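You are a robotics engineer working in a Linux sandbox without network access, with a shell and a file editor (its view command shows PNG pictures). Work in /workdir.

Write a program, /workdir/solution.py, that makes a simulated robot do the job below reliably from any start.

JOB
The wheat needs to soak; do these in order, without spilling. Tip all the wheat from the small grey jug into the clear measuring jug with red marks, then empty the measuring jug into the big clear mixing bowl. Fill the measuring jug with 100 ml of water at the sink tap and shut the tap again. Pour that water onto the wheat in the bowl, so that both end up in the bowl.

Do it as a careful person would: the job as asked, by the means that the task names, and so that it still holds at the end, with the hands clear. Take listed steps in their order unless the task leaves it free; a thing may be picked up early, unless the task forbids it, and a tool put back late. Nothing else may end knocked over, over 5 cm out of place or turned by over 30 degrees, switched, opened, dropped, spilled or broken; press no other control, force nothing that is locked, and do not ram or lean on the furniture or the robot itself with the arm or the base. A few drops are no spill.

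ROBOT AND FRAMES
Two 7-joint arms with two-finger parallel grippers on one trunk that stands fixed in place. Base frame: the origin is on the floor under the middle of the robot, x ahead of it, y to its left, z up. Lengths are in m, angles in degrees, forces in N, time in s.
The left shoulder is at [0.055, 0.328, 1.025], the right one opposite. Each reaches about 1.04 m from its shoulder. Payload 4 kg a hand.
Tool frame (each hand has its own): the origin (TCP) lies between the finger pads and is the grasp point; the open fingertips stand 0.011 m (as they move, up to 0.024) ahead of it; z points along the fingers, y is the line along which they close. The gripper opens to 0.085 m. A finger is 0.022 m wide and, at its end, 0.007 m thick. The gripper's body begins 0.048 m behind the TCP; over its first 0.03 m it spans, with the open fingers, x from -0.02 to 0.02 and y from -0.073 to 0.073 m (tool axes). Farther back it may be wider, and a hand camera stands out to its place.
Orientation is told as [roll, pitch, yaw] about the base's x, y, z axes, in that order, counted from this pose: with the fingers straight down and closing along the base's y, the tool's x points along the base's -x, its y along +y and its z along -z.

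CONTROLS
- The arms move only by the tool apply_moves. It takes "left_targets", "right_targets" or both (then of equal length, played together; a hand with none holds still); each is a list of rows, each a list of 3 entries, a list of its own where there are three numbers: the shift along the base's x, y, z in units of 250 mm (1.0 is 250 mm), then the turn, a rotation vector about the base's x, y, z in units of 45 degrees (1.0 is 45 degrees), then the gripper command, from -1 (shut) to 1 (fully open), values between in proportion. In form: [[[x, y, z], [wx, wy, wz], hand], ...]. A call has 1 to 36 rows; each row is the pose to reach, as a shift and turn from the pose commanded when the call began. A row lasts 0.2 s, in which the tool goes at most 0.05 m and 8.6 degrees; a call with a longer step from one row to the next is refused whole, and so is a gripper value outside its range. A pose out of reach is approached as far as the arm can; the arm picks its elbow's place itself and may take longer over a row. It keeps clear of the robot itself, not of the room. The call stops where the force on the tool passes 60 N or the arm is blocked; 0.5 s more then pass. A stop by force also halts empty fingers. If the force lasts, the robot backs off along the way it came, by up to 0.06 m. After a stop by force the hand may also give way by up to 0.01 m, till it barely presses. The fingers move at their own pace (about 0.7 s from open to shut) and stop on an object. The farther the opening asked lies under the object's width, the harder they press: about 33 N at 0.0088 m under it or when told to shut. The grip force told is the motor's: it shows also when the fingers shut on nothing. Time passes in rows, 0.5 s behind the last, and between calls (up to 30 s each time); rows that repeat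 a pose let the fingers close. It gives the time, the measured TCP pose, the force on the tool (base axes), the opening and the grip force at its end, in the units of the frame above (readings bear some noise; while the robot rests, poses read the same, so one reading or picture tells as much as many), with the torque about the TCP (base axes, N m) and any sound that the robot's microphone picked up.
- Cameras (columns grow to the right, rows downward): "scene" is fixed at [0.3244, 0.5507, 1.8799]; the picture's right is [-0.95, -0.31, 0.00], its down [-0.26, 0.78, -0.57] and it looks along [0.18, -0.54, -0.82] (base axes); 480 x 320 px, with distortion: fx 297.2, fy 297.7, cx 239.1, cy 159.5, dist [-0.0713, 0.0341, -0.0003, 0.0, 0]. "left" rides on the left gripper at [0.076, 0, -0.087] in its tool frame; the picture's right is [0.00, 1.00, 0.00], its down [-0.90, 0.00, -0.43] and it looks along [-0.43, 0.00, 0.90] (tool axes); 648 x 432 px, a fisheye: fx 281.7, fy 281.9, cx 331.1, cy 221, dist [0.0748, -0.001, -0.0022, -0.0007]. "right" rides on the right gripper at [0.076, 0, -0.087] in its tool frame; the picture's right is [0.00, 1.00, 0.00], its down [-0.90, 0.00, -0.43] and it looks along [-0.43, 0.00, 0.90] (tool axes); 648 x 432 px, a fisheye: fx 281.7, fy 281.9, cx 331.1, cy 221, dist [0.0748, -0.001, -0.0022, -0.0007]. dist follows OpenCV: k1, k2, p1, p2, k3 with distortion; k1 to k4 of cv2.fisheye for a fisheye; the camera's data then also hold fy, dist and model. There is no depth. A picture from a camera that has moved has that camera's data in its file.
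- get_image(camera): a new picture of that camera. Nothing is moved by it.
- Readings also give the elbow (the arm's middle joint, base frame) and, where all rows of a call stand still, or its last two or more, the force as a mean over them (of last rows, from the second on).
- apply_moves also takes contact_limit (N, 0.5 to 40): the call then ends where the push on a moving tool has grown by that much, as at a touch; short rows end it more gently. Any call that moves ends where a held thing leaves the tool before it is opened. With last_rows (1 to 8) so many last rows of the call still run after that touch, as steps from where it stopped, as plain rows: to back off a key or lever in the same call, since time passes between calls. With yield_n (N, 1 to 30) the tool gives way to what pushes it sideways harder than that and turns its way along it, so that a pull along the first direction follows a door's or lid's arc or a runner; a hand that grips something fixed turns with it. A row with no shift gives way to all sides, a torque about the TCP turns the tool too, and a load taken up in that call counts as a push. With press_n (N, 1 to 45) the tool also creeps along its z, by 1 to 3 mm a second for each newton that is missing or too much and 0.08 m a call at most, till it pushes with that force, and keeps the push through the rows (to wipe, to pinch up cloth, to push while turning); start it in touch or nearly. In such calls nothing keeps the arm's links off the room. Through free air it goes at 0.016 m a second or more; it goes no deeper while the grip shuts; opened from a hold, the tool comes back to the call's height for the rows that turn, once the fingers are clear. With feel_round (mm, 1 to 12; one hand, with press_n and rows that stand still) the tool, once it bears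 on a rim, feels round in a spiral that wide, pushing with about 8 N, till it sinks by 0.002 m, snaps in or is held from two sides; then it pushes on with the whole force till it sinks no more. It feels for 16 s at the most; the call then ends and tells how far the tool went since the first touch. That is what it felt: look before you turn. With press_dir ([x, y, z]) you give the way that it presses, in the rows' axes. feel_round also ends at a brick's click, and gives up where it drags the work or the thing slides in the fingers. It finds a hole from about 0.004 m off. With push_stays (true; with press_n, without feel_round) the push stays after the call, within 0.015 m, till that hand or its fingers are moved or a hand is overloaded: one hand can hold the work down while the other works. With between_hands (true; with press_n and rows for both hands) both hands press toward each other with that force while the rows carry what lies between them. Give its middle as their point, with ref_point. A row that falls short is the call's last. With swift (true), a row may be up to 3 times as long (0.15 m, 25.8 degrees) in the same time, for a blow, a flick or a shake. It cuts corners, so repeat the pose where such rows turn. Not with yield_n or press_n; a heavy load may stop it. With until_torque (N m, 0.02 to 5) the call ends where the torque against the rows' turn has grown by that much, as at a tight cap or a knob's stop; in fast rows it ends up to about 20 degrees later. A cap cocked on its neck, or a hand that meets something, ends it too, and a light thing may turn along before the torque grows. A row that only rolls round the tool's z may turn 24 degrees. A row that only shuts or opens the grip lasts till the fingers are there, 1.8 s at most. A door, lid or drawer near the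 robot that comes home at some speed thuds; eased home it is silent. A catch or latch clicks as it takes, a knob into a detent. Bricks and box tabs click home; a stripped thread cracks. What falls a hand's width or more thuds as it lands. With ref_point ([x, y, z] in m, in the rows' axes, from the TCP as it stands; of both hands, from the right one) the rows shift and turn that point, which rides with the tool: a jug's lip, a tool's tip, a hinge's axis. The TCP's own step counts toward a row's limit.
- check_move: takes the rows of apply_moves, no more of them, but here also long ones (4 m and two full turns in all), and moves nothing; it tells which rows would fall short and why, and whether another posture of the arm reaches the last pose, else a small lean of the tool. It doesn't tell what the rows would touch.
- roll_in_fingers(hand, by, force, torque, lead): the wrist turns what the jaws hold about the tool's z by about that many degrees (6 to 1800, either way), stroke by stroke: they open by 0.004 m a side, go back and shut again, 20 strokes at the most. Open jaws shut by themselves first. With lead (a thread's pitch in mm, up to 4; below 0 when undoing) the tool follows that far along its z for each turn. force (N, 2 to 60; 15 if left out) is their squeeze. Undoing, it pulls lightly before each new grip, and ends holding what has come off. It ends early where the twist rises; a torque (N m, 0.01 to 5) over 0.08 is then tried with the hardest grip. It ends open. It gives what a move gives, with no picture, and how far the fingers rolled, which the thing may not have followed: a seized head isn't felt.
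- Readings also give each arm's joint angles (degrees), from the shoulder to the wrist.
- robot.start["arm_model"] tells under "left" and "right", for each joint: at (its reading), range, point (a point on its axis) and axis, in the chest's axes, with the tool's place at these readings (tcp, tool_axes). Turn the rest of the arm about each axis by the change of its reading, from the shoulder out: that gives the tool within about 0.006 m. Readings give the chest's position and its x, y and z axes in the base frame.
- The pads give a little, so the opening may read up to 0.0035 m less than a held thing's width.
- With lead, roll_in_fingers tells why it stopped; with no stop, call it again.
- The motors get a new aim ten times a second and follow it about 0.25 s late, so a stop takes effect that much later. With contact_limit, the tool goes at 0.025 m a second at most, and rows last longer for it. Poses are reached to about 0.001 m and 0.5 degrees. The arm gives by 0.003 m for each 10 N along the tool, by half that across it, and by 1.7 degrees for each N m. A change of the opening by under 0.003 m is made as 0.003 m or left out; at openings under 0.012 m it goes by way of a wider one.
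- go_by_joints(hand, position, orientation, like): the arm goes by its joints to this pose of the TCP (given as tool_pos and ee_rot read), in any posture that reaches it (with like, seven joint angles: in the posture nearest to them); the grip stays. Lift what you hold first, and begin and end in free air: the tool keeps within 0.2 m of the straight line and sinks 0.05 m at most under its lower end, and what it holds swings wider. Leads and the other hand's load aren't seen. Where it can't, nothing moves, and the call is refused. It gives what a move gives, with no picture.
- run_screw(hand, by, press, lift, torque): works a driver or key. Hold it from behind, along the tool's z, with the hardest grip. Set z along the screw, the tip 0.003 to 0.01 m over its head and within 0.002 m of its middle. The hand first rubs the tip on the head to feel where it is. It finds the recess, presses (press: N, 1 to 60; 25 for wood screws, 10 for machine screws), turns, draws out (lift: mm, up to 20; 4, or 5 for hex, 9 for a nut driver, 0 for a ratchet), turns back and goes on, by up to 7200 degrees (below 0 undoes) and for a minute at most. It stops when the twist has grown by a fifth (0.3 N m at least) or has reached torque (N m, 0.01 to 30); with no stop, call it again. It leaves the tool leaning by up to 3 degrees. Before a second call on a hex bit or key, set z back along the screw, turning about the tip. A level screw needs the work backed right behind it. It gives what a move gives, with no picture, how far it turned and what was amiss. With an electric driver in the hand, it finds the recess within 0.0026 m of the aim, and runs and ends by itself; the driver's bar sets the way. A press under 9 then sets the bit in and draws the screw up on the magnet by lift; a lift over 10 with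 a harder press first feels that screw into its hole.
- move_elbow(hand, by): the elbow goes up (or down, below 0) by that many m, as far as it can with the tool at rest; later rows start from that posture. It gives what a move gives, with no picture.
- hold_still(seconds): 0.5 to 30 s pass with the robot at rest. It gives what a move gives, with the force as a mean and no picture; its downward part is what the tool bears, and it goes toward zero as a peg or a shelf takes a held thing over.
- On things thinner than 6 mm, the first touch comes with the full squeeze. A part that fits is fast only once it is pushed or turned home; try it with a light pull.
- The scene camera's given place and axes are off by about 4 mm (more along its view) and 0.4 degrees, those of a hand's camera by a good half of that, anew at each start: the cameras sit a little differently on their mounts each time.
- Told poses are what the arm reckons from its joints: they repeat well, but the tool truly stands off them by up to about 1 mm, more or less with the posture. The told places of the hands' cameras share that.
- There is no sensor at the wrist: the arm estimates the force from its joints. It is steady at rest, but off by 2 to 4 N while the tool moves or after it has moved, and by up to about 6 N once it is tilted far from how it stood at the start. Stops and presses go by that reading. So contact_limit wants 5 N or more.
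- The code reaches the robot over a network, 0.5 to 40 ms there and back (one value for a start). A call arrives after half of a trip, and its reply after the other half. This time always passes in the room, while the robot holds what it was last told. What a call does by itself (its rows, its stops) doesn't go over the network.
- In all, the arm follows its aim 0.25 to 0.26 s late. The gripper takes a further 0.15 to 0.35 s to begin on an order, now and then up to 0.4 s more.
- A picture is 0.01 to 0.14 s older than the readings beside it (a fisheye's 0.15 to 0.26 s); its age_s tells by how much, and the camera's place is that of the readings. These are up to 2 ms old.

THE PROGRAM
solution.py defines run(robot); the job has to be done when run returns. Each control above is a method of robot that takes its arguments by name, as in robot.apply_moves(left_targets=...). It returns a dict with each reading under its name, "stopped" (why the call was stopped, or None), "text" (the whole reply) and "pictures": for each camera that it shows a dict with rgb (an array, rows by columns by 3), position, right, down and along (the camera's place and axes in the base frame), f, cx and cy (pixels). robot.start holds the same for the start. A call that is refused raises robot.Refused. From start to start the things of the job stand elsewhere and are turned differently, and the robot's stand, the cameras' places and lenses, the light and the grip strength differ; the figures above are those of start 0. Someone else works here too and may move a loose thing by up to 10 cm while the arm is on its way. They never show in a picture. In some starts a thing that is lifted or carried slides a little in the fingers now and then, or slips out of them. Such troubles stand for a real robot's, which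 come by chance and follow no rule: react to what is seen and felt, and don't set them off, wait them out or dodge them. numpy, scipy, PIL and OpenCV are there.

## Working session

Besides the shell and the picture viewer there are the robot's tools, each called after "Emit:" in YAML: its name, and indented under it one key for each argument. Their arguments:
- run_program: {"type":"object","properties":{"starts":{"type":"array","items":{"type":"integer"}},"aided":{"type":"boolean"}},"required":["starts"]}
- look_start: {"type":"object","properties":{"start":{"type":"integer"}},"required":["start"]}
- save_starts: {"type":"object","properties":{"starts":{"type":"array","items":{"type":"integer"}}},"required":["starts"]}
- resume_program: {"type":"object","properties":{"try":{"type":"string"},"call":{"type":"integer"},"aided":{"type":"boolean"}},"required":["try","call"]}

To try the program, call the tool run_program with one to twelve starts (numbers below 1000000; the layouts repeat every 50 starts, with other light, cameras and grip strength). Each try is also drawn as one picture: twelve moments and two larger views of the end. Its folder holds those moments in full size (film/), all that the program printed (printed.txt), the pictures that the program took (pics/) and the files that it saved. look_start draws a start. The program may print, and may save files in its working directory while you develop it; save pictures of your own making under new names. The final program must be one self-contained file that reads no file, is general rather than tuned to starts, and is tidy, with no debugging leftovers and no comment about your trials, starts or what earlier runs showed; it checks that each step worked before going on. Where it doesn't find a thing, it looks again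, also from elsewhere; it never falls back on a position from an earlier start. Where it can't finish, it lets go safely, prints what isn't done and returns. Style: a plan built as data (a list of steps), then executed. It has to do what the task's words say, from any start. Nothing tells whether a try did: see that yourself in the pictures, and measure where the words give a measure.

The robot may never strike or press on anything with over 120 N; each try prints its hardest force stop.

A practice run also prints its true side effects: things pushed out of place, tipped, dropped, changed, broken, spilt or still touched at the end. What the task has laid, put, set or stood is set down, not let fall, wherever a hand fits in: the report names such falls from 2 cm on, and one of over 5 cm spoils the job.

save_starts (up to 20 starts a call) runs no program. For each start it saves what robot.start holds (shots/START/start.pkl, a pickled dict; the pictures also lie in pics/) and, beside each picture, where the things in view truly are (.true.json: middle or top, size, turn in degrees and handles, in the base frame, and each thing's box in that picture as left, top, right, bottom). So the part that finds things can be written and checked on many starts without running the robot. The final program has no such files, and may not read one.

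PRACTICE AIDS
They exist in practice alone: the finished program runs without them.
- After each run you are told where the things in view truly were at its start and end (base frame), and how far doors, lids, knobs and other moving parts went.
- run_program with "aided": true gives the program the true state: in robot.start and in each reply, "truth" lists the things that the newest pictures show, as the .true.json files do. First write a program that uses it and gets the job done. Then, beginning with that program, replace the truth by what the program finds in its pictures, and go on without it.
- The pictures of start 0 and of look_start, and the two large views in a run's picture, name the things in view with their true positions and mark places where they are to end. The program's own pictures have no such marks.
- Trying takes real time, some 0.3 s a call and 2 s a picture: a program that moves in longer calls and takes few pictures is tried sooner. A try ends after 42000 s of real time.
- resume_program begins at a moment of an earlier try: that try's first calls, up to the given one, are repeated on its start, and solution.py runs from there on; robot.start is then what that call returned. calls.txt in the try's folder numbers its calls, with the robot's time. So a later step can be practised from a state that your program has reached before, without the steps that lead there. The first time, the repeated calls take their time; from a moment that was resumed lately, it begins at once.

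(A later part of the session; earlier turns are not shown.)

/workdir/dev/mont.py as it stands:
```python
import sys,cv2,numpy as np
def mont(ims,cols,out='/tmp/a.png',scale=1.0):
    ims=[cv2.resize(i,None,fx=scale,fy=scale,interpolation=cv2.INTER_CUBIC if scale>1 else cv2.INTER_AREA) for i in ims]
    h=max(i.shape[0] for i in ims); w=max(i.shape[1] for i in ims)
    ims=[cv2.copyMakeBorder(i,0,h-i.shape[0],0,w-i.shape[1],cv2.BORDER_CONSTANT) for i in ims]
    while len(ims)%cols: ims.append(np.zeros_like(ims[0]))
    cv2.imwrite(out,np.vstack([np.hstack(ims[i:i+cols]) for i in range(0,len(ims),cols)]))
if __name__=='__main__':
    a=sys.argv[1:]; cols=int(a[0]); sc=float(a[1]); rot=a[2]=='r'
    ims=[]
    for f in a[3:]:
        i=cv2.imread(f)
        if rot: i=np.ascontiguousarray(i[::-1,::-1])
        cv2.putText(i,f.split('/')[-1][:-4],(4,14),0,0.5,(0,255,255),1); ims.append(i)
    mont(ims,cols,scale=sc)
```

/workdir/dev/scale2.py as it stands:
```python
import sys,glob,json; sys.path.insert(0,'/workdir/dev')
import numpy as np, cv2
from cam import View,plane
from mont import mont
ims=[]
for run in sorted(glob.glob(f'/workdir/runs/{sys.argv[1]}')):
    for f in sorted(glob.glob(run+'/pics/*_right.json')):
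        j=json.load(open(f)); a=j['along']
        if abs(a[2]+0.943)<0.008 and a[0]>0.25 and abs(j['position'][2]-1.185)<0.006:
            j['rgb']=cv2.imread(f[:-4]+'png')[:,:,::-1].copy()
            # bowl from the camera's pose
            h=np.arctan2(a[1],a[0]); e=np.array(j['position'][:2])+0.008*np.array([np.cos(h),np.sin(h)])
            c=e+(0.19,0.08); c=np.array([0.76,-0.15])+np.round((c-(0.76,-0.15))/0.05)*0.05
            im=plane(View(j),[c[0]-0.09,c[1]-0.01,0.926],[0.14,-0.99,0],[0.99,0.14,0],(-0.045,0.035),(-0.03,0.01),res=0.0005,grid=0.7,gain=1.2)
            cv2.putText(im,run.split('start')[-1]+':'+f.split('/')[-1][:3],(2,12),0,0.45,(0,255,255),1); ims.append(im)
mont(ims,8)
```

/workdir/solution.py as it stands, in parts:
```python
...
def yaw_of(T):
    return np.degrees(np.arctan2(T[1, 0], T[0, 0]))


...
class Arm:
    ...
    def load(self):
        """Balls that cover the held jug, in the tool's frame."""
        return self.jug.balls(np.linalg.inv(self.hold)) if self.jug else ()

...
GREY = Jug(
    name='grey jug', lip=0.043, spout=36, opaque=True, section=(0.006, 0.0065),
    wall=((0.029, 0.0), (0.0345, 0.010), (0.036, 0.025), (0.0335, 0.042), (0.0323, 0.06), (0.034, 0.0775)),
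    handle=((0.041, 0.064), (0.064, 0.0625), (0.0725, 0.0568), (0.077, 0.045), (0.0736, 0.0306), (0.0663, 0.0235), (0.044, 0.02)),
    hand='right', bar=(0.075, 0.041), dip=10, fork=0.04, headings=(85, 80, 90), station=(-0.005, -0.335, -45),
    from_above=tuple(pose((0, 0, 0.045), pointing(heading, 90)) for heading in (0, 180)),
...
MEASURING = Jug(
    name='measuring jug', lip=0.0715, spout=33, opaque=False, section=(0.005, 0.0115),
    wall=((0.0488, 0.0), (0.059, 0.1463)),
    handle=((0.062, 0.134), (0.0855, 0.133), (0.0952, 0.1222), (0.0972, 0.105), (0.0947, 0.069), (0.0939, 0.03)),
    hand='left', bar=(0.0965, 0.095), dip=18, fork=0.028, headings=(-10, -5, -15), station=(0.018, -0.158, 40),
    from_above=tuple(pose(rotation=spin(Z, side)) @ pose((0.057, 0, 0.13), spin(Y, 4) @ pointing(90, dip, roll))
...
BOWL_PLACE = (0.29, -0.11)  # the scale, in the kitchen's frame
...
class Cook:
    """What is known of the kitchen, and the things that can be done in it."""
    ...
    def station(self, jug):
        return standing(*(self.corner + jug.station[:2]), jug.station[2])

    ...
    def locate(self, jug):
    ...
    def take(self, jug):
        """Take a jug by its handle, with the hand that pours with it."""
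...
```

Emit:
run_program:
  starts: [268,281,282,283,284,285,286,287,288,291,292,318]

```text
start 268: the program ran to its end; ended at 386 s after 178 calls; force stops 0; side effects: none; picture: runs/030_start268/film.png
truly, at the start (base frame, m): wheat cup middle [0.538, -0.376, 0.941], turned -97.0 degrees; measuring jug middle [0.551, -0.126, 0.975], turned -166.0 degrees; weighing bowl middle [0.86, -0.1, 0.996], turned -90.0 degrees; dishwasher start button middle [0.482, -0.4, 0.771], slid to -0.0 (shut 0.0, open 0.002); dishwasher program dial middle [0.473, -0.15, 0.777], turned to 0.0 degrees (shut 0.0, open 240.0)
truly, at the end (base frame, m): wheat cup middle [0.58, -0.341, 0.941], turned -46.0 degrees; measuring jug middle [0.603, -0.141, 0.975], turned 42.0 degrees; weighing bowl middle [0.86, -0.1, 0.996], turned -90.0 degrees; kettle lid middle [0.879, -0.342, 1.118], turned to -0.0 degrees (shut 0.0, open 82.0); postcard middle [0.735, -0.085, 1.6], turned -90.0 degrees; kettle switch middle [0.804, -0.261, 0.941], turned to 0.0 degrees (shut 0.0, open 14.0); right lower cupboard flap middle [0.739, 0.353, 1.636], turned to 0.0 degrees (shut 0.0, open 85.0); tare button middle [0.764, -0.145, 0.926], slid to -0.0 (shut 0.0, open 0.003)
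truly, parts that move: dishwasher start button slides from 0 (shut) to 2 (open) mm: -0 at the start, -0 to -0 on the way, -0 at the end; dishwasher program dial turns from 0 (shut) to 240 (open) degrees: 0 at the start, 0 to 0 on the way, 0 at the end; kettle lid turns from 0 (shut) to 82 (open) degrees: -0 at the start, -0 to -0 on the way, -0 at the end; kettle switch turns from 0 (shut) to 14 (open) degrees: 0 at the start, 0 to 0 on the way, 0 at the end; right lower cupboard flap turns from 0 (shut) to 85 (open) degrees: 0 at the start, 0 to 0 on the way, 0 at the end; tare button slides from 0 (shut) to 3 (open) mm: -0 at the start, -0 to -0 on the way, -0 at the end; toaster lever slides from 0 (shut) to 70 (open) mm: -0 at the start, -0 to -0 on the way, -0 at the end; washer lid turns from 0 (shut) to 95 (open) degrees: -0 at the start, -0 to -0 on the way, -0 at the end
done: find the sink
done: find the bowl and the jugs
done: stand the jugs ready
done: tip the wheat into the measuring jug
done: empty the measuring jug into the bowl
done: draw the water and shut the tap
done: pour the water onto the wheat
done: put the jugs down and take the hands away

start 281: the program ran to its end; ended at 406 s after 177 calls; force stops 0; side effects: none; picture: runs/030_start281/film.png
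truly, at the start (base frame, m): wheat cup middle [0.509, -0.283, 0.941], turned -94.0 degrees; measuring jug middle [0.483, -0.085, 0.975], turned -86.0 degrees; weighing bowl middle [0.76, -0.1, 0.996], turned -90.0 degrees; dishwasher start button middle [0.382, -0.4, 0.771], slid to -0.0 (shut 0.0, open 0.002); kettle switch middle [0.704, -0.261, 0.941], turned to 0.0 degrees (shut 0.0, open 14.0); dishwasher program dial middle [0.373, -0.15, 0.777], turned to 0.0 degrees (shut 0.0, open 240.0); tare button middle [0.664, -0.145, 0.926], slid to -0.0 (shut 0.0, open 0.003); kettle lid middle [0.779, -0.342, 1.118], turned to -0.0 degrees (shut 0.0, open 82.0); kettle middle [0.752, -0.348, 1.017], turned -165.0 degrees
truly, at the end (base frame, m): wheat cup middle [0.483, -0.345, 0.941], turned -47.0 degrees; measuring jug middle [0.504, -0.145, 0.975], turned 41.0 degrees; weighing bowl middle [0.76, -0.1, 0.996], turned -90.0 degrees; kettle lid middle [0.779, -0.342, 1.118], turned to -0.0 degrees (shut 0.0, open 82.0); kettle switch middle [0.704, -0.261, 0.941], turned to 0.0 degrees (shut 0.0, open 14.0); postcard middle [0.635, -0.085, 1.6], turned -90.0 degrees; right lower cupboard flap middle [0.639, 0.353, 1.636], turned to 0.0 degrees (shut 0.0, open 85.0); tare button middle [0.664, -0.145, 0.926], slid to -0.0 (shut 0.0, open 0.003)
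truly, parts that move: dishwasher start button slides from 0 (shut) to 2 (open) mm: -0 at the start, -0 to -0 on the way, -0 at the end; kettle switch turns from 0 (shut) to 14 (open) degrees: 0 at the start, 0 to 0 on the way, 0 at the end; dishwasher program dial turns from 0 (shut) to 240 (open) degrees: 0 at the start, 0 to 0 on the way, 0 at the end; tare button slides from 0 (shut) to 3 (open) mm: -0 at the start, -0 to -0 on the way, -0 at the end; kettle lid turns from 0 (shut) to 82 (open) degrees: -0 at the start, -0 to -0 on the way, -0 at the end; right lower cupboard flap turns from 0 (shut) to 85 (open) degrees: 0 at the start, 0 to 0 on the way, 0 at the end; washer lid turns from 0 (shut) to 95 (open) degrees: -0 at the start, -0 to -0 on the way, -0 at the end; toaster lever slides from 0 (shut) to 70 (open) mm: -0 at the start, -0 to -0 on the way, -0 at the end
done: find the sink
done: find the bowl and the jugs
done: stand the jugs ready
done: tip the wheat into the measuring jug
done: empty the measuring jug into the bowl
done: draw the water and shut the tap
done: pour the water onto the wheat
done: put the jugs down and take the hands away

start 282: the program ran to its end; ended at 420 s after 182 calls; force stops 0; side effects: none; picture: runs/030_start282/film.png
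truly, at the start (base frame, m): wheat cup middle [0.482, -0.372, 0.941], turned 173.0 degrees; measuring jug middle [0.487, -0.156, 0.975], turned 84.0 degrees; weighing bowl middle [0.71, -0.2, 0.996], turned -90.0 degrees; tare button middle [0.614, -0.245, 0.926], slid to -0.0 (shut 0.0, open 0.003); kettle switch middle [0.654, -0.361, 0.941], turned to 0.0 degrees (shut 0.0, open 14.0); dishwasher program dial middle [0.323, -0.25, 0.777], turned to 0.0 degrees (shut 0.0, open 240.0); kettle lid middle [0.729, -0.442, 1.118], turned to -0.0 degrees (shut 0.0, open 82.0); kettle middle [0.702, -0.448, 1.017], turned -165.0 degrees; dishwasher start button middle [0.332, -0.5, 0.771], slid to -0.0 (shut 0.0, open 0.002); kitchen scale middle [0.699, -0.202, 0.917], turned -82.0 degrees; kettle base middle [0.732, -0.44, 0.914], turned -165.0 degrees; lunch plate middle [0.63, 0.31, 0.768], turned -111.0 degrees
truly, at the end (base frame, m): wheat cup middle [0.433, -0.439, 0.941], turned -48.0 degrees; measuring jug middle [0.453, -0.24, 0.975], turned 43.0 degrees; weighing bowl middle [0.71, -0.2, 0.996], turned -90.0 degrees; kettle lid middle [0.729, -0.442, 1.118], turned to -0.0 degrees (shut 0.0, open 82.0); postcard middle [0.585, -0.185, 1.6], turned -90.0 degrees; kettle switch middle [0.654, -0.361, 0.941], turned to 0.0 degrees (shut 0.0, open 14.0); right lower cupboard flap middle [0.589, 0.253, 1.636], turned to 0.0 degrees (shut 0.0, open 85.0); tare button middle [0.614, -0.245, 0.926], slid to -0.0 (shut 0.0, open 0.003)
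truly, parts that move: tare button slides from 0 (shut) to 3 (open) mm: -0 at the start, -0 to -0 on the way, -0 at the end; kettle switch turns from 0 (shut) to 14 (open) degrees: 0 at the start, 0 to 0 on the way, 0 at the end; dishwasher program dial turns from 0 (shut) to 240 (open) degrees: 0 at the start, 0 to 0 on the way, 0 at the end; kettle lid turns from 0 (shut) to 82 (open) degrees: -0 at the start, -0 to -0 on the way, -0 at the end; dishwasher start button slides from 0 (shut) to 2 (open) mm: -0 at the start, -0 to -0 on the way, -0 at the end; right lower cupboard flap turns from 0 (shut) to 85 (open) degrees: 0 at the start, 0 to 0 on the way, 0 at the end; washer lid turns from 0 (shut) to 95 (open) degrees: -0 at the start, -0 to -0 on the way, -0 at the end; washer dial turns from 0 (shut) to 240 (open) degrees: 0 at the start, 0 to 0 on the way, 0 at the end
done: find the sink
done: find the bowl and the jugs
done: stand the jugs ready
done: tip the wheat into the measuring jug
done: empty the measuring jug into the bowl
done: draw the water and shut the tap
done: pour the water onto the wheat
done: put the jugs down and take the hands away

start 283: the program ran to its end; ended at 401 s after 175 calls; force stops 0; side effects: none; picture: runs/030_start283/film.png
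truly, at the start (base frame, m): wheat cup middle [0.461, -0.312, 0.941], turned 73.0 degrees; measuring jug middle [0.486, -0.05, 0.975], turned 178.0 degrees; weighing bowl middle [0.76, -0.1, 0.996], turned -90.0 degrees; dishwasher start button middle [0.382, -0.4, 0.771], slid to -0.0 (shut 0.0, open 0.002); kettle switch middle [0.704, -0.261, 0.941], turned to 0.0 degrees (shut 0.0, open 14.0); dishwasher program dial middle [0.373, -0.15, 0.777], turned to 0.0 degrees (shut 0.0, open 240.0); tare button middle [0.664, -0.145, 0.926], slid to -0.0 (shut 0.0, open 0.003); kettle lid middle [0.779, -0.342, 1.118], turned to -0.0 degrees (shut 0.0, open 82.0); kettle middle [0.752, -0.348, 1.017], turned -165.0 degrees
truly, at the end (base frame, m): wheat cup middle [0.477, -0.341, 0.941], turned -49.0 degrees; measuring jug middle [0.496, -0.141, 0.975], turned 40.0 degrees; weighing bowl middle [0.76, -0.1, 0.996], turned -90.0 degrees; kettle lid middle [0.779, -0.342, 1.118], turned to -0.0 degrees (shut 0.0, open 82.0); postcard middle [0.635, -0.085, 1.6], turned -90.0 degrees; kettle switch middle [0.704, -0.261, 0.941], turned to 0.0 degrees (shut 0.0, open 14.0); right lower cupboard flap middle [0.639, 0.353, 1.636], turned to 0.0 degrees (shut 0.0, open 85.0); tare button middle [0.664, -0.145, 0.926], slid to -0.0 (shut 0.0, open 0.003)
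truly, parts that move: dishwasher start button slides from 0 (shut) to 2 (open) mm: -0 at the start, -0 to -0 on the way, -0 at the end; kettle switch turns from 0 (shut) to 14 (open) degrees: 0 at the start, 0 to 0 on the way, 0 at the end; dishwasher program dial turns from 0 (shut) to 240 (open) degrees: 0 at the start, 0 to 0 on the way, 0 at the end; tare button slides from 0 (shut) to 3 (open) mm: -0 at the start, -0 to -0 on the way, -0 at the end; kettle lid turns from 0 (shut) to 82 (open) degrees: -0 at the start, -0 to -0 on the way, -0 at the end; right lower cupboard flap turns from 0 (shut) to 85 (open) degrees: 0 at the start, 0 to 0 on the way, 0 at the end; washer lid turns from 0 (shut) to 95 (open) degrees: -0 at the start, -0 to -0 on the way, -0 at the end; kitchen tap spout turns from -15 (shut) to 55 (open) degrees: -0 at the start, -0 to 0.1 on the way, 0.1 at the end
done: find the sink
done: find the bowl and the jugs
done: stand the jugs ready
done: tip the wheat into the measuring jug
done: empty the measuring jug into the bowl
done: draw the water and shut the tap
done: pour the water onto the wheat
done: put the jugs down and take the hands away

start 284: the program ran to its end; ended at 449 s after 202 calls; force stops 0; side effects: none; picture: runs/030_start284/film.png
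truly, at the start (base frame, m): wheat cup middle [0.537, -0.42, 0.941], turned 103.0 degrees; measuring jug middle [0.46, -0.231, 0.975], turned 112.0 degrees; weighing bowl middle [0.76, -0.2, 0.996], turned -90.0 degrees; dishwasher start button middle [0.382, -0.5, 0.771], slid to -0.0 (shut 0.0, open 0.002); blue door handle middle [0.212, -1.004, 1.04], turned to -0.0 degrees (shut 0.0, open 40.0)
truly, at the end (base frame, m): wheat cup middle [0.48, -0.44, 0.941], turned -48.0 degrees; measuring jug middle [0.501, -0.242, 0.975], turned 42.0 degrees; weighing bowl middle [0.76, -0.2, 0.996], turned -90.0 degrees; kettle lid middle [0.779, -0.442, 1.118], turned to -0.0 degrees (shut 0.0, open 82.0); postcard middle [0.635, -0.185, 1.6], turned -90.0 degrees; kettle switch middle [0.704, -0.361, 0.941], turned to 0.0 degrees (shut 0.0, open 14.0); right lower cupboard flap middle [0.639, 0.253, 1.636], turned to 0.0 degrees (shut 0.0, open 85.0); tare button middle [0.664, -0.245, 0.926], slid to -0.0 (shut 0.0, open 0.003)
truly, parts that move: dishwasher start button slides from 0 (shut) to 2 (open) mm: -0 at the start, -0 to -0 on the way, -0 at the end; blue door handle turns from 0 (shut) to 40 (open) degrees: -0 at the start, -0 to -0 on the way, -0 at the end; kettle lid turns from 0 (shut) to 82 (open) degrees: -0 at the start, -0 to -0 on the way, -0 at the end; kettle switch turns from 0 (shut) to 14 (open) degrees: 0 at the start, 0 to 0 on the way, 0 at the end; tare button slides from 0 (shut) to 3 (open) mm: -0 at the start, -0 to -0 on the way, -0 at the end; right lower cupboard flap turns from 0 (shut) to 85 (open) degrees: 0 at the start, 0 to 0 on the way, 0 at the end; dishwasher program dial turns from 0 (shut) to 240 (open) degrees: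 0 at the start, 0 to 0 on the way, 0 at the end; washer lid turns from 0 (shut) to 95 (open) degrees: -0 at the start, -0 to -0 on the way, -0 at the end
done: find the sink
done: find the bowl and the jugs
done: stand the jugs ready
done: tip the wheat into the measuring jug
done: empty the measuring jug into the bowl
done: draw the water and shut the tap
done: pour the water onto the wheat
done: put the jugs down and take the hands away

start 285: the program ran to its end; ended at 388 s after 174 calls; force stops 0; side effects: none; picture: runs/030_start285/film.png
truly, at the start (base frame, m): wheat cup middle [0.547, -0.389, 0.941], turned -99.0 degrees; measuring jug middle [0.557, -0.104, 0.975], turned 92.0 degrees; weighing bowl middle [0.86, -0.1, 0.996], turned -90.0 degrees; dishwasher start button middle [0.482, -0.4, 0.771], slid to -0.0 (shut 0.0, open 0.002); dishwasher program dial middle [0.473, -0.15, 0.777], turned to 0.0 degrees (shut 0.0, open 240.0)
truly, at the end (base frame, m): wheat cup middle [0.58, -0.343, 0.941], turned -47.0 degrees; measuring jug middle [0.6, -0.142, 0.975], turned 40.0 degrees; weighing bowl middle [0.86, -0.1, 0.996], turned -90.0 degrees; kettle lid middle [0.879, -0.342, 1.118], turned to -0.0 degrees (shut 0.0, open 82.0); postcard middle [0.735, -0.085, 1.6], turned -90.0 degrees; kettle switch middle [0.804, -0.261, 0.941], turned to 0.0 degrees (shut 0.0, open 14.0); right lower cupboard flap middle [0.739, 0.353, 1.636], turned to 0.0 degrees (shut 0.0, open 85.0); tare button middle [0.764, -0.145, 0.926], slid to -0.0 (shut 0.0, open 0.003)
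truly, parts that move: dishwasher start button slides from 0 (shut) to 2 (open) mm: -0 at the start, -0 to -0 on the way, -0 at the end; dishwasher program dial turns from 0 (shut) to 240 (open) degrees: 0 at the start, 0 to 0 on the way, 0 at the end; kettle lid turns from 0 (shut) to 82 (open) degrees: -0 at the start, -0 to -0 on the way, -0 at the end; kettle switch turns from 0 (shut) to 14 (open) degrees: 0 at the start, 0 to 0 on the way, 0 at the end; tare button slides from 0 (shut) to 3 (open) mm: -0 at the start, -0 to -0 on the way, -0 at the end; right lower cupboard flap turns from 0 (shut) to 85 (open) degrees: 0 at the start, 0 to 0 on the way, 0 at the end; toaster lever slides from 0 (shut) to 70 (open) mm: -0 at the start, -0 to -0 on the way, -0 at the end; washer lid turns from 0 (shut) to 95 (open) degrees: -0 at the start, -0 to -0 on the way, -0 at the end
done: find the sink
done: find the bowl and the jugs
done: stand the jugs ready
done: tip the wheat into the measuring jug
done: empty the measuring jug into the bowl
done: draw the water and shut the tap
done: pour the water onto the wheat
done: put the jugs down and take the hands away

start 286: the program ran to its end; ended at 402 s after 182 calls; force stops 0; side effects: none; picture: runs/030_start286/film.png
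truly, at the start (base frame, m): wheat cup middle [0.55, -0.35, 0.941], turned -81.0 degrees; measuring jug middle [0.608, -0.113, 0.975], turned -7.0 degrees; weighing bowl middle [0.86, -0.1, 0.996], turned -90.0 degrees; dishwasher start button middle [0.482, -0.4, 0.771], slid to -0.0 (shut 0.0, open 0.002); dishwasher program dial middle [0.473, -0.15, 0.777], turned to 0.0 degrees (shut 0.0, open 240.0)
truly, at the end (base frame, m): wheat cup middle [0.583, -0.341, 0.941], turned -47.0 degrees; measuring jug middle [0.601, -0.141, 0.975], turned 41.0 degrees; weighing bowl middle [0.86, -0.1, 0.996], turned -90.0 degrees; kettle lid middle [0.879, -0.342, 1.118], turned to -0.0 degrees (shut 0.0, open 82.0); kettle switch middle [0.804, -0.261, 0.941], turned to 0.0 degrees (shut 0.0, open 14.0); right lower cupboard flap middle [0.739, 0.353, 1.636], turned to 0.0 degrees (shut 0.0, open 85.0); tare button middle [0.764, -0.145, 0.926], slid to -0.0 (shut 0.0, open 0.003)
truly, parts that move: dishwasher start button slides from 0 (shut) to 2 (open) mm: -0 at the start, -0 to -0 on the way, -0 at the end; dishwasher program dial turns from 0 (shut) to 240 (open) degrees: 0 at the start, 0 to 0 on the way, 0 at the end; kettle lid turns from 0 (shut) to 82 (open) degrees: -0 at the start, -0 to -0 on the way, -0 at the end; kettle switch turns from 0 (shut) to 14 (open) degrees: 0 at the start, 0 to 0 on the way, 0 at the end; tare button slides from 0 (shut) to 3 (open) mm: -0 at the start, -0 to -0 on the way, -0 at the end; right lower cupboard flap turns from 0 (shut) to 85 (open) degrees: 0 at the start, 0 to 0 on the way, 0 at the end; washer lid turns from 0 (shut) to 95 (open) degrees: -0 at the start, -0 to -0 on the way, -0 at the end; kitchen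 tap spout turns from -15 (shut) to 55 (open) degrees: -0 at the start, -0 to 0.2 on the way, 0.1 at the end
done: find the sink
done: find the bowl and the jugs
done: stand the jugs ready
done: tip the wheat into the measuring jug
done: empty the measuring jug into the bowl
done: draw the water and shut the tap
done: pour the water onto the wheat
done: put the jugs down and take the hands away

start 287: the program ran to its end; ended at 459 s after 212 calls; force stops 0; side effects: none; picture: runs/030_start287/film.png
truly, at the start (base frame, m): wheat cup middle [0.438, -0.252, 0.941], turned 173.0 degrees; measuring jug middle [0.484, -0.064, 0.975], turned 124.0 degrees; weighing bowl middle [0.76, -0.1, 0.996], turned -90.0 degrees; dishwasher start button middle [0.382, -0.4, 0.771], slid to -0.0 (shut 0.0, open 0.002); kettle switch middle [0.704, -0.261, 0.941], turned to 0.0 degrees (shut 0.0, open 14.0); dishwasher program dial middle [0.373, -0.15, 0.777], turned to 0.0 degrees (shut 0.0, open 240.0); tare button middle [0.664, -0.145, 0.926], slid to -0.0 (shut 0.0, open 0.003); kettle lid middle [0.779, -0.342, 1.118], turned to -0.0 degrees (shut 0.0, open 82.0); kettle middle [0.752, -0.348, 1.017], turned -165.0 degrees
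truly, at the end (base frame, m): wheat cup middle [0.482, -0.347, 0.941], turned -45.0 degrees; measuring jug middle [0.499, -0.146, 0.975], turned 42.0 degrees; weighing bowl middle [0.76, -0.1, 0.996], turned -90.0 degrees; kettle lid middle [0.779, -0.342, 1.118], turned to -0.0 degrees (shut 0.0, open 82.0); postcard middle [0.635, -0.085, 1.6], turned -90.0 degrees; kettle switch middle [0.704, -0.261, 0.941], turned to 0.0 degrees (shut 0.0, open 14.0); right lower cupboard flap middle [0.639, 0.353, 1.636], turned to 0.0 degrees (shut 0.0, open 85.0); tare button middle [0.664, -0.145, 0.926], slid to -0.0 (shut 0.0, open 0.003)
truly, parts that move: dishwasher start button slides from 0 (shut) to 2 (open) mm: -0 at the start, -0 to -0 on the way, -0 at the end; kettle switch turns from 0 (shut) to 14 (open) degrees: 0 at the start, 0 to 0 on the way, 0 at the end; dishwasher program dial turns from 0 (shut) to 240 (open) degrees: 0 at the start, 0 to 0 on the way, 0 at the end; tare button slides from 0 (shut) to 3 (open) mm: -0 at the start, -0 to -0 on the way, -0 at the end; kettle lid turns from 0 (shut) to 82 (open) degrees: -0 at the start, -0 to -0 on the way, -0 at the end; right lower cupboard flap turns from 0 (shut) to 85 (open) degrees: 0 at the start, 0 to 0 on the way, 0 at the end; washer lid turns from 0 (shut) to 95 (open) degrees: -0 at the start, -0 to -0 on the way, -0 at the end; kitchen tap spout turns from -15 (shut) to 55 (open) degrees: -0 at the start, -0.3 to 0.1 on the way, 0.1 at the end
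done: find the sink
done: find the bowl and the jugs
done: stand the jugs ready
done: tip the wheat into the measuring jug
done: empty the measuring jug into the bowl
done: draw the water and shut the tap
done: pour the water onto the wheat
done: put the jugs down and take the hands away

start 288: the program ran to its end; ended at 396 s after 174 calls; force stops 0; side effects: none; picture: runs/030_start288/film.png
truly, at the start (base frame, m): wheat cup middle [0.54, -0.452, 0.941], turned -123.0 degrees; measuring jug middle [0.479, -0.125, 0.975], turned 178.0 degrees; weighing bowl middle [0.76, -0.2, 0.996], turned -90.0 degrees; dishwasher start button middle [0.382, -0.5, 0.771], slid to -0.0 (shut 0.0, open 0.002); blue door handle middle [0.212, -1.004, 1.04], turned to -0.0 degrees (shut 0.0, open 40.0)
truly, at the end (base frame, m): wheat cup middle [0.482, -0.444, 0.941], turned -46.0 degrees; measuring jug middle [0.502, -0.244, 0.975], turned 43.0 degrees; weighing bowl middle [0.76, -0.2, 0.996], turned -90.0 degrees; kettle lid middle [0.779, -0.442, 1.118], turned to -0.0 degrees (shut 0.0, open 82.0); kettle switch middle [0.704, -0.361, 0.941], turned to 0.0 degrees (shut 0.0, open 14.0); postcard middle [0.635, -0.185, 1.6], turned -90.0 degrees; right lower cupboard flap middle [0.639, 0.253, 1.636], turned to 0.0 degrees (shut 0.0, open 85.0); tare button middle [0.664, -0.245, 0.926], slid to -0.0 (shut 0.0, open 0.003)
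truly, parts that move: dishwasher start button slides from 0 (shut) to 2 (open) mm: -0 at the start, -0 to -0 on the way, -0 at the end; blue door handle turns from 0 (shut) to 40 (open) degrees: -0 at the start, -0 to -0 on the way, -0 at the end; kettle lid turns from 0 (shut) to 82 (open) degrees: -0 at the start, -0 to -0 on the way, -0 at the end; kettle switch turns from 0 (shut) to 14 (open) degrees: 0 at the start, 0 to 0 on the way, 0 at the end; tare button slides from 0 (shut) to 3 (open) mm: -0 at the start, -0 to -0 on the way, -0 at the end; right lower cupboard flap turns from 0 (shut) to 85 (open) degrees: 0 at the start, 0 to 0 on the way, 0 at the end; dishwasher program dial turns from 0 (shut) to 240 (open) degrees: 0 at the start, 0 to 0 on the way, 0 at the end; washer lid turns from 0 (shut) to 95 (open) degrees: -0 at the start, -0 to -0 on the way, -0 at the end
done: find the sink
done: find the bowl and the jugs
done: stand the jugs ready
done: tip the wheat into the measuring jug
done: empty the measuring jug into the bowl
done: draw the water and shut the tap
done: pour the water onto the wheat
done: put the jugs down and take the hands away

start 291: the program ran to its end; ended at 414 s after 185 calls; force stops 0; side effects: none; picture: runs/030_start291/film.png
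truly, at the start (base frame, m): wheat cup middle [0.426, -0.414, 0.941], turned -85.0 degrees; measuring jug middle [0.485, -0.04, 0.975], turned -11.0 degrees; weighing bowl middle [0.76, -0.1, 0.996], turned -90.0 degrees; dishwasher start button middle [0.382, -0.4, 0.771], slid to -0.0 (shut 0.0, open 0.002); kettle switch middle [0.704, -0.261, 0.941], turned to 0.0 degrees (shut 0.0, open 14.0); dishwasher program dial middle [0.373, -0.15, 0.777], turned to 0.0 degrees (shut 0.0, open 240.0); tare button middle [0.664, -0.145, 0.926], slid to -0.0 (shut 0.0, open 0.003); kettle lid middle [0.779, -0.342, 1.118], turned to -0.0 degrees (shut 0.0, open 82.0); kettle middle [0.752, -0.348, 1.017], turned -165.0 degrees
truly, at the end (base frame, m): wheat cup middle [0.481, -0.341, 0.941], turned -46.0 degrees; measuring jug middle [0.487, -0.135, 0.975], turned 42.0 degrees; weighing bowl middle [0.76, -0.1, 0.996], turned -90.0 degrees; kettle lid middle [0.779, -0.342, 1.118], turned to -0.0 degrees (shut 0.0, open 82.0); postcard middle [0.635, -0.085, 1.6], turned -90.0 degrees; kettle switch middle [0.704, -0.261, 0.941], turned to 0.0 degrees (shut 0.0, open 14.0); right lower cupboard flap middle [0.639, 0.353, 1.636], turned to 0.0 degrees (shut 0.0, open 85.0); tare button middle [0.664, -0.145, 0.926], slid to -0.0 (shut 0.0, open 0.003)
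truly, parts that move: dishwasher start button slides from 0 (shut) to 2 (open) mm: -0 at the start, -0 to -0 on the way, -0 at the end; kettle switch turns from 0 (shut) to 14 (open) degrees: 0 at the start, 0 to 0 on the way, 0 at the end; dishwasher program dial turns from 0 (shut) to 240 (open) degrees: 0 at the start, 0 to 0 on the way, 0 at the end; tare button slides from 0 (shut) to 3 (open) mm: -0 at the start, -0 to -0 on the way, -0 at the end; kettle lid turns from 0 (shut) to 82 (open) degrees: -0 at the start, -0 to -0 on the way, -0 at the end; right lower cupboard flap turns from 0 (shut) to 85 (open) degrees: 0 at the start, 0 to 0 on the way, 0 at the end; washer lid turns from 0 (shut) to 95 (open) degrees: -0 at the start, -0 to -0 on the way, -0 at the end; kitchen tap spout turns from -15 (shut) to 55 (open) degrees: -0 at the start, -0.4 to -0 on the way, -0.1 at the end
done: find the sink
done: find the bowl and the jugs
done: stand the jugs ready
done: tip the wheat into the measuring jug
done: empty the measuring jug into the bowl
done: draw the water and shut the tap
done: pour the water onto the wheat
done: put the jugs down and take the hands away

start 292: the simulator could not run this start; take another

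start 318: the program ran to its end; ended at 404 s after 179 calls; force stops 0; side effects: none; picture: runs/030_start318/film.png
truly, at the start (base frame, m): wheat cup middle [0.538, -0.376, 0.941], turned -97.0 degrees; measuring jug middle [0.551, -0.126, 0.975], turned -166.0 degrees; weighing bowl middle [0.86, -0.1, 0.996], turned -90.0 degrees; dishwasher start button middle [0.482, -0.4, 0.771], slid to -0.0 (shut 0.0, open 0.002); dishwasher program dial middle [0.473, -0.15, 0.777], turned to 0.0 degrees (shut 0.0, open 240.0)
truly, at the end (base frame, m): wheat cup middle [0.58, -0.34, 0.941], turned -47.0 degrees; measuring jug middle [0.589, -0.139, 0.975], turned 38.0 degrees; weighing bowl middle [0.86, -0.1, 0.996], turned -90.0 degrees; kettle lid middle [0.879, -0.342, 1.118], turned to -0.0 degrees (shut 0.0, open 82.0); postcard middle [0.735, -0.085, 1.6], turned -90.0 degrees; kettle switch middle [0.804, -0.261, 0.941], turned to 0.0 degrees (shut 0.0, open 14.0); right lower cupboard flap middle [0.739, 0.353, 1.636], turned to 0.0 degrees (shut 0.0, open 85.0); tare button middle [0.764, -0.145, 0.926], slid to -0.0 (shut 0.0, open 0.003)
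truly, parts that move: dishwasher start button slides from 0 (shut) to 2 (open) mm: -0 at the start, -0 to -0 on the way, -0 at the end; dishwasher program dial turns from 0 (shut) to 240 (open) degrees: 0 at the start, 0 to 0 on the way, 0 at the end; kettle lid turns from 0 (shut) to 82 (open) degrees: -0 at the start, -0 to -0 on the way, -0 at the end; kettle switch turns from 0 (shut) to 14 (open) degrees: 0 at the start, 0 to 0 on the way, 0 at the end; tare button slides from 0 (shut) to 3 (open) mm: -0 at the start, -0 to -0 on the way, -0 at the end; right lower cupboard flap turns from 0 (shut) to 85 (open) degrees: 0 at the start, 0 to 0 on the way, 0 at the end; washer lid turns from 0 (shut) to 95 (open) degrees: -0 at the start, -0 to -0 on the way, -0 at the end; kitchen tap spout turns from -15 (shut) to 55 (open) degrees: -0 at the start, -0.2 to 0.1 on the way, 0.1 at the end
done: find the sink
done: find the bowl and the jugs
done: stand the jugs ready
done: tip the wheat into the measuring jug
done: empty the measuring jug into the bowl
done: draw the water and shut the tap
done: pour the water onto the wheat
done: put the jugs down and take the hands away
```

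```bash
cd /workdir && cmp solution.py runs/030_start268/solution.py && cp solution.py dev/passed_030.txt; ls -d runs/030*; ls runs/030_start292 2>/dev/null; python dev/scale2.py '030*' && cp /tmp/a.png /tmp/scale.png; python - <<'E'
import glob,json,sys,cv2
sys.path.insert(0,'dev')
from mont import mont
ims=[]
for d in sorted(glob.glob('runs/030_*')):
    for f in sorted(glob.glob(d+'/pics/*_left.json')):
        j=json.load(open(f))
        if abs(j['position'][2]-1.183)<0.004 and abs(j['along'][2]+0.69)<0.01:
            im=cv2.imread(f[:-4]+'png'); cv2.putText(im,d[-3:]+':'+f.split('/')[-1][:3],(4,30),0,1.1,(0,255,255),2); ims.append(im)
mont(ims,5,out='/tmp/b.png',scale=0.42); print(len(ims))
E
python dev/mont.py 4 0.6 n $(for d in runs/030_*; do ls $d/film/11_* 2>/dev/null; done)
```

```text
runs/030_start268
runs/030_start281
runs/030_start282
runs/030_start283
runs/030_start284
runs/030_start285
runs/030_start286
runs/030_start287
runs/030_start288
runs/030_start291
runs/030_start292
runs/030_start318
pics
printed.txt
solution.py
13
```

View /tmp/scale.png

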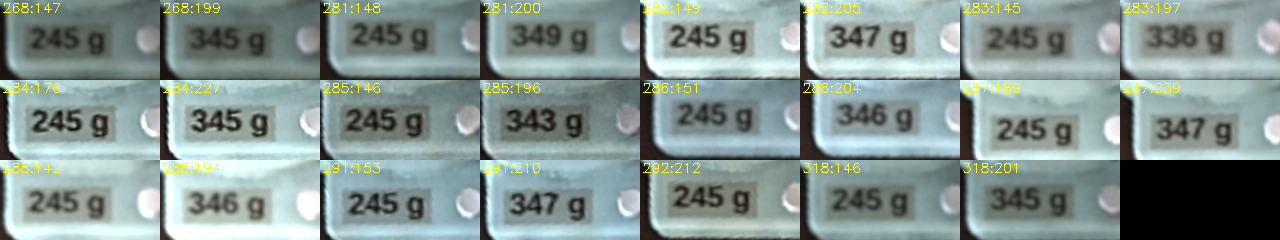

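View /tmp/b.png

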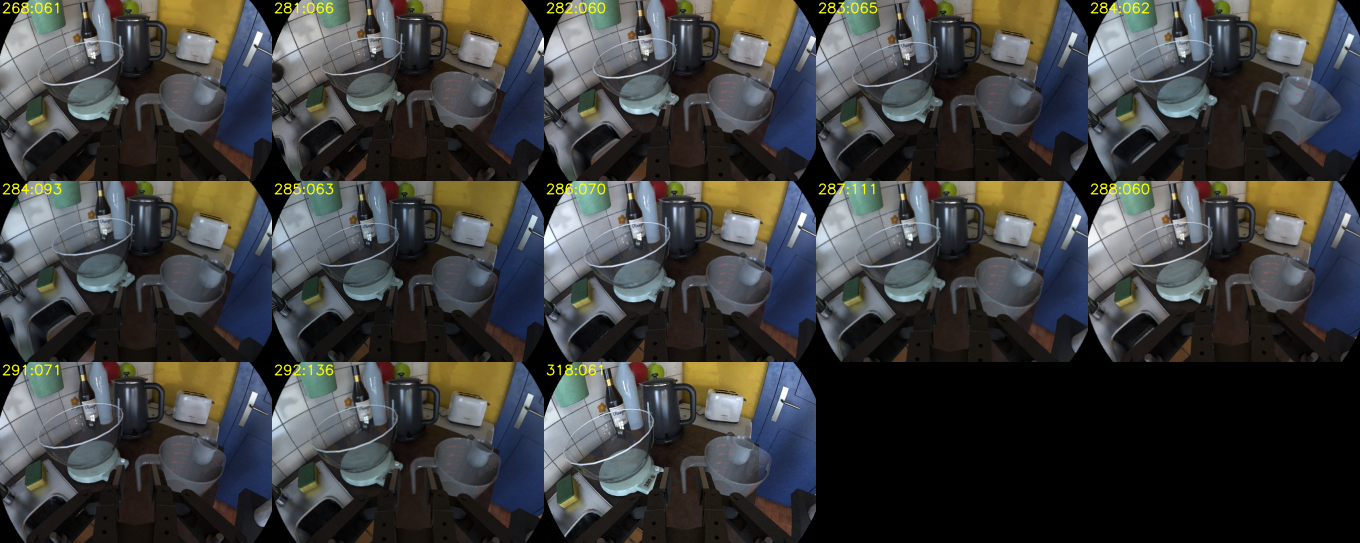

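View /tmp/a.png

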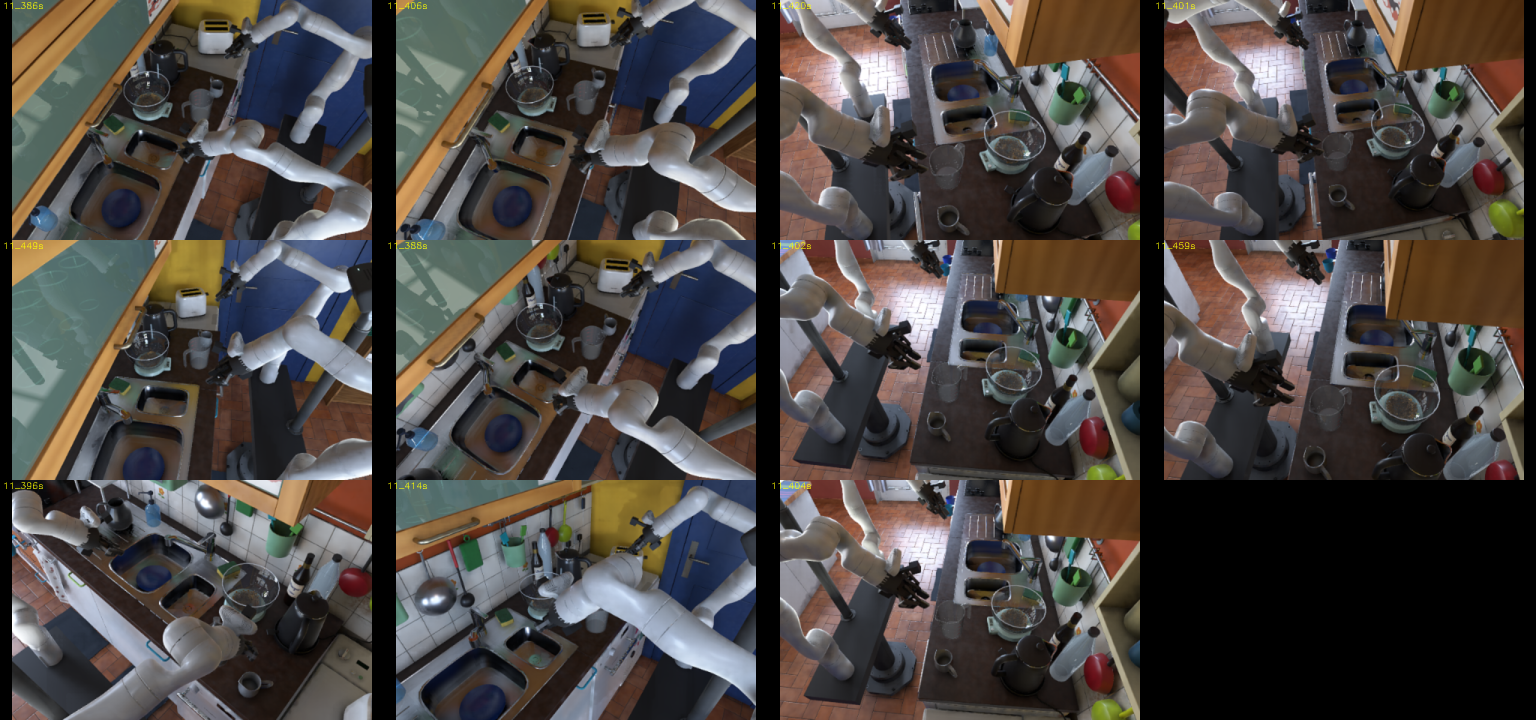

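```bash
cd /workdir && grep . runs/030_start292/printed.txt; ls runs/030_start292/pics/*.png | xargs -n1 basename | tail -8 | tr '\n' ' '; echo; grep -n "hold_still" -B3 -A3 runs/030_start283/calls.txt | awk '{printf "%s:%s:%s ", $1,$2,substr($4,1,5)}' | sed 's/[0-9]*[-:]\([0-9]*:\)/\1/g'; echo; cat dev/water.py | head -40; python dev/mont.py 3 1.0 n runs/030_start291/film/00_* runs/030_start291/film/11_* $(ls runs/030_start292/pics/*.png | tail -1) $(ls runs/030_start283/pics/*_left.png | tail -3 | head -1) $(ls runs/030_start283/pics/*_right.png | tail -1) $(ls runs/030_start283/pics/*_left.png | tail -1)
cp dev/passed_030.txt solution.py; cat >> solution.py <<'E'


def run(robot):
    import pickle
    class R:
        Refused = robot.Refused
        def __getattr__(self, n): return getattr(robot, n)
    r = R(); first = pickle.load(open('/workdir/shots/18/start.pkl', 'rb'))
    r.start = {**first, **robot.start, 'pictures': first['pictures']}
    cook = Cook(r)
    cook.bowl = np.array([0.86, -0.1]); cook.corner = cook.bowl - BOWL_PLACE
    cook.left.opening = 0.028
    cook.stands = {j: cook.station(j) for j in (MEASURING, GREY)}
    for arm in cook.arms.values(): arm.seen = (-1, None); arm.mount = np.zeros(3)
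    cook.locate(MEASURING)
    print(cook.stands[MEASURING][:2, 3], yaw_of(cook.stands[MEASURING]))
    cook.take(MEASURING)
    print('taken', cook.left.jug.name)
E
```

```text
done: find the sink
done: find the bowl and the jugs
done: stand the jugs ready
done: tip the wheat into the measuring jug
done: empty the measuring jug into the bowl
done: draw the water and shut the tap
196_left.png 197_right.png 212_right.png 217_left.png 219_left.png 252_left.png 254_left.png 255_right.png 
127:300.8:apply 128:302.9:apply 129:304.0:apply 130:305.0:hold_ 131:306.0:hold_ 132:307.0:hold_ 133:308.0:hold_ 134:310.0:apply 135:310.9:apply 136:311.8:apply 137:315.0:apply 138:316.0:hold_ 139:317.0:hold_ 140:318.0:hold_ 141:319.0:hold_ 142:320.0:hold_ 143:322.4:apply 144:326.4:go_by 145:330.3:go_by 
import sys; sys.path.insert(0,'/workdir/dev')
from flows import *
ML={'022_start117':99,'022_start118':102,'022_start119':94,'022_start120':95,'022_start121':98,'022_start122':102,'022_start123':95,'022_start124':99,'022_start125':94,'022_start126':93,'022_start127':100,'022_start129':100,
'020_start102':102,'020_start103':99,'020_start105':101,'020_start107':98,'020_start108':101,'020_start109':94,'020_start111':101,'020_start113':111,'020_start114':100,'020_start116':104}
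exec(open('/workdir/dev/water_more.txt').read())
rows=[]
for run,ml in ML.items():
    lev=[f[3][0] for f in pickle.load(open(f'/workdir/runs/{run}/views.pkl','rb'))[1] if f[0]=='lever' and f[3]]
    c=fills(run)[0]; z0=c[0][2]['right_tool_pos'][2]; i=[k for k,e in enumerate(c) if e[1]][2]
    zs=[e[2]['right_tool_pos'][2]-z0 for e in c[1:i]]
    T=c[i][2]['t']-c[1][2]['t']; dz=np.mean(zs)*1000
    r0,r1=c[0][2],c[1][2]; dx=(r1['right_tool_pos'][0]-r0['right_tool_pos'][0])*1000
    dp=r1['right_ee_rot'][1]-r0['right_ee_rot'][1]
    dF=np.array(r1['right_ft_force'])-r0['right_ft_force']; dT=np.array(r1['right_torque'])-r0['right_torque']
    zend=(c[-1][2]['right_tool_pos'][2]-z0)*1000
    print(run,ml,'z0 %.4f'%z0,'dz',np.round(np.array(zs)*1000,1),'zend %.1f'%zend,'lever',lev[:1],'T %.2f'%T,'model %.1f'%(1.56*(dz-2)*T),'bylever %.1f'%(2.32*(lev[0]-1.05)*T),'w',r0['right_gripper_width'],'x %.3f dx %.1f'%(r0['right_tool_pos'][0],dx),'dF',dF.round(1),'dT',dT.round(2),'rows',c[1][1],c[i][1])
    rows.append((ml,dz,T,lev[0]))
```

Emit:
resume_program:
  try: "027_start268"
  call: 48

```text
start 268: the program ran to its end; ended at 155 s after 30 calls; force stops 0; side effects: none; picture: runs/031_start268/film.png
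truly, at the start (base frame, m): wheat cup middle [0.538, -0.376, 0.941], turned -97.0 degrees; measuring jug middle [0.551, -0.126, 0.975], turned -166.0 degrees; weighing bowl middle [0.86, -0.1, 0.996], turned -90.0 degrees; dishwasher start button middle [0.482, -0.4, 0.771], slid to -0.0 (shut 0.0, open 0.002); dishwasher program dial middle [0.473, -0.15, 0.777], turned to 0.0 degrees (shut 0.0, open 240.0)
truly, at the end (base frame, m): wheat cup middle [0.581, -0.341, 0.941], turned -46.0 degrees; measuring jug middle [0.606, -0.137, 0.976], turned 36.0 degrees; weighing bowl middle [0.86, -0.1, 0.996], turned -90.0 degrees; tare button middle [0.764, -0.145, 0.926], slid to -0.0 (shut 0.0, open 0.003); kitchen scale middle [0.849, -0.102, 0.917], turned -82.0 degrees; kettle switch middle [0.804, -0.261, 0.941], turned to 0.0 degrees (shut 0.0, open 14.0); dishwasher program dial middle [0.473, -0.15, 0.777], turned to 0.0 degrees (shut 0.0, open 240.0); kettle middle [0.852, -0.348, 1.017], turned -165.0 degrees; kettle base middle [0.882, -0.34, 0.914], turned -165.0 degrees; kettle lid middle [0.879, -0.342, 1.118], turned to -0.0 degrees (shut 0.0, open 82.0); sponge middle [0.975, 0.08, 0.919]; vinegar bottle middle [1.025, -0.235, 1.045], turned -100.0 degrees; hanging cup middle [1.035, -0.1, 1.243], turned -90.0 degrees; spatula middle [1.011, -0.135, 1.219], turned -89.0 degrees; kitchen tap spout middle [0.925, 0.255, 1.009], turned to -0.0 degrees (shut -15.0, open 55.0); spatula middle [1.019, -0.063, 1.218], turned -91.0 degrees
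truly, parts that move: dishwasher start button slides from 0 (shut) to 2 (open) mm: -0 at the start, -0 to -0 on the way, -0 at the end; dishwasher program dial turns from 0 (shut) to 240 (open) degrees: 0 at the start, 0 to 0 on the way, 0 at the end; kettle lid turns from 0 (shut) to 82 (open) degrees: -0 at the start, -0 to -0 on the way, -0 at the end; kettle switch turns from 0 (shut) to 14 (open) degrees: 0 at the start, 0 to 0 on the way, 0 at the end; right lower cupboard flap turns from 0 (shut) to 85 (open) degrees: 0 at the start, 0 to 0 on the way, 0 at the end; dishwasher power button slides from 0 (shut) to 2 (open) mm: -0 at the start, -0 to -0 on the way, -0 at the end; toaster lever slides from 0 (shut) to 70 (open) mm: -0 at the start, -0 to -0 on the way, -0 at the end; washer lid turns from 0 (shut) to 95 (open) degrees: -0 at the start, -0 to -0 on the way, -0 at the end
[ 0.6154 -0.1004] 38.0
taken measuring jug
```

```bash
cd /workdir && cp dev/passed_030.txt solution.py && cmp solution.py runs/030_start268/solution.py && echo restored
```

```text
restored
```

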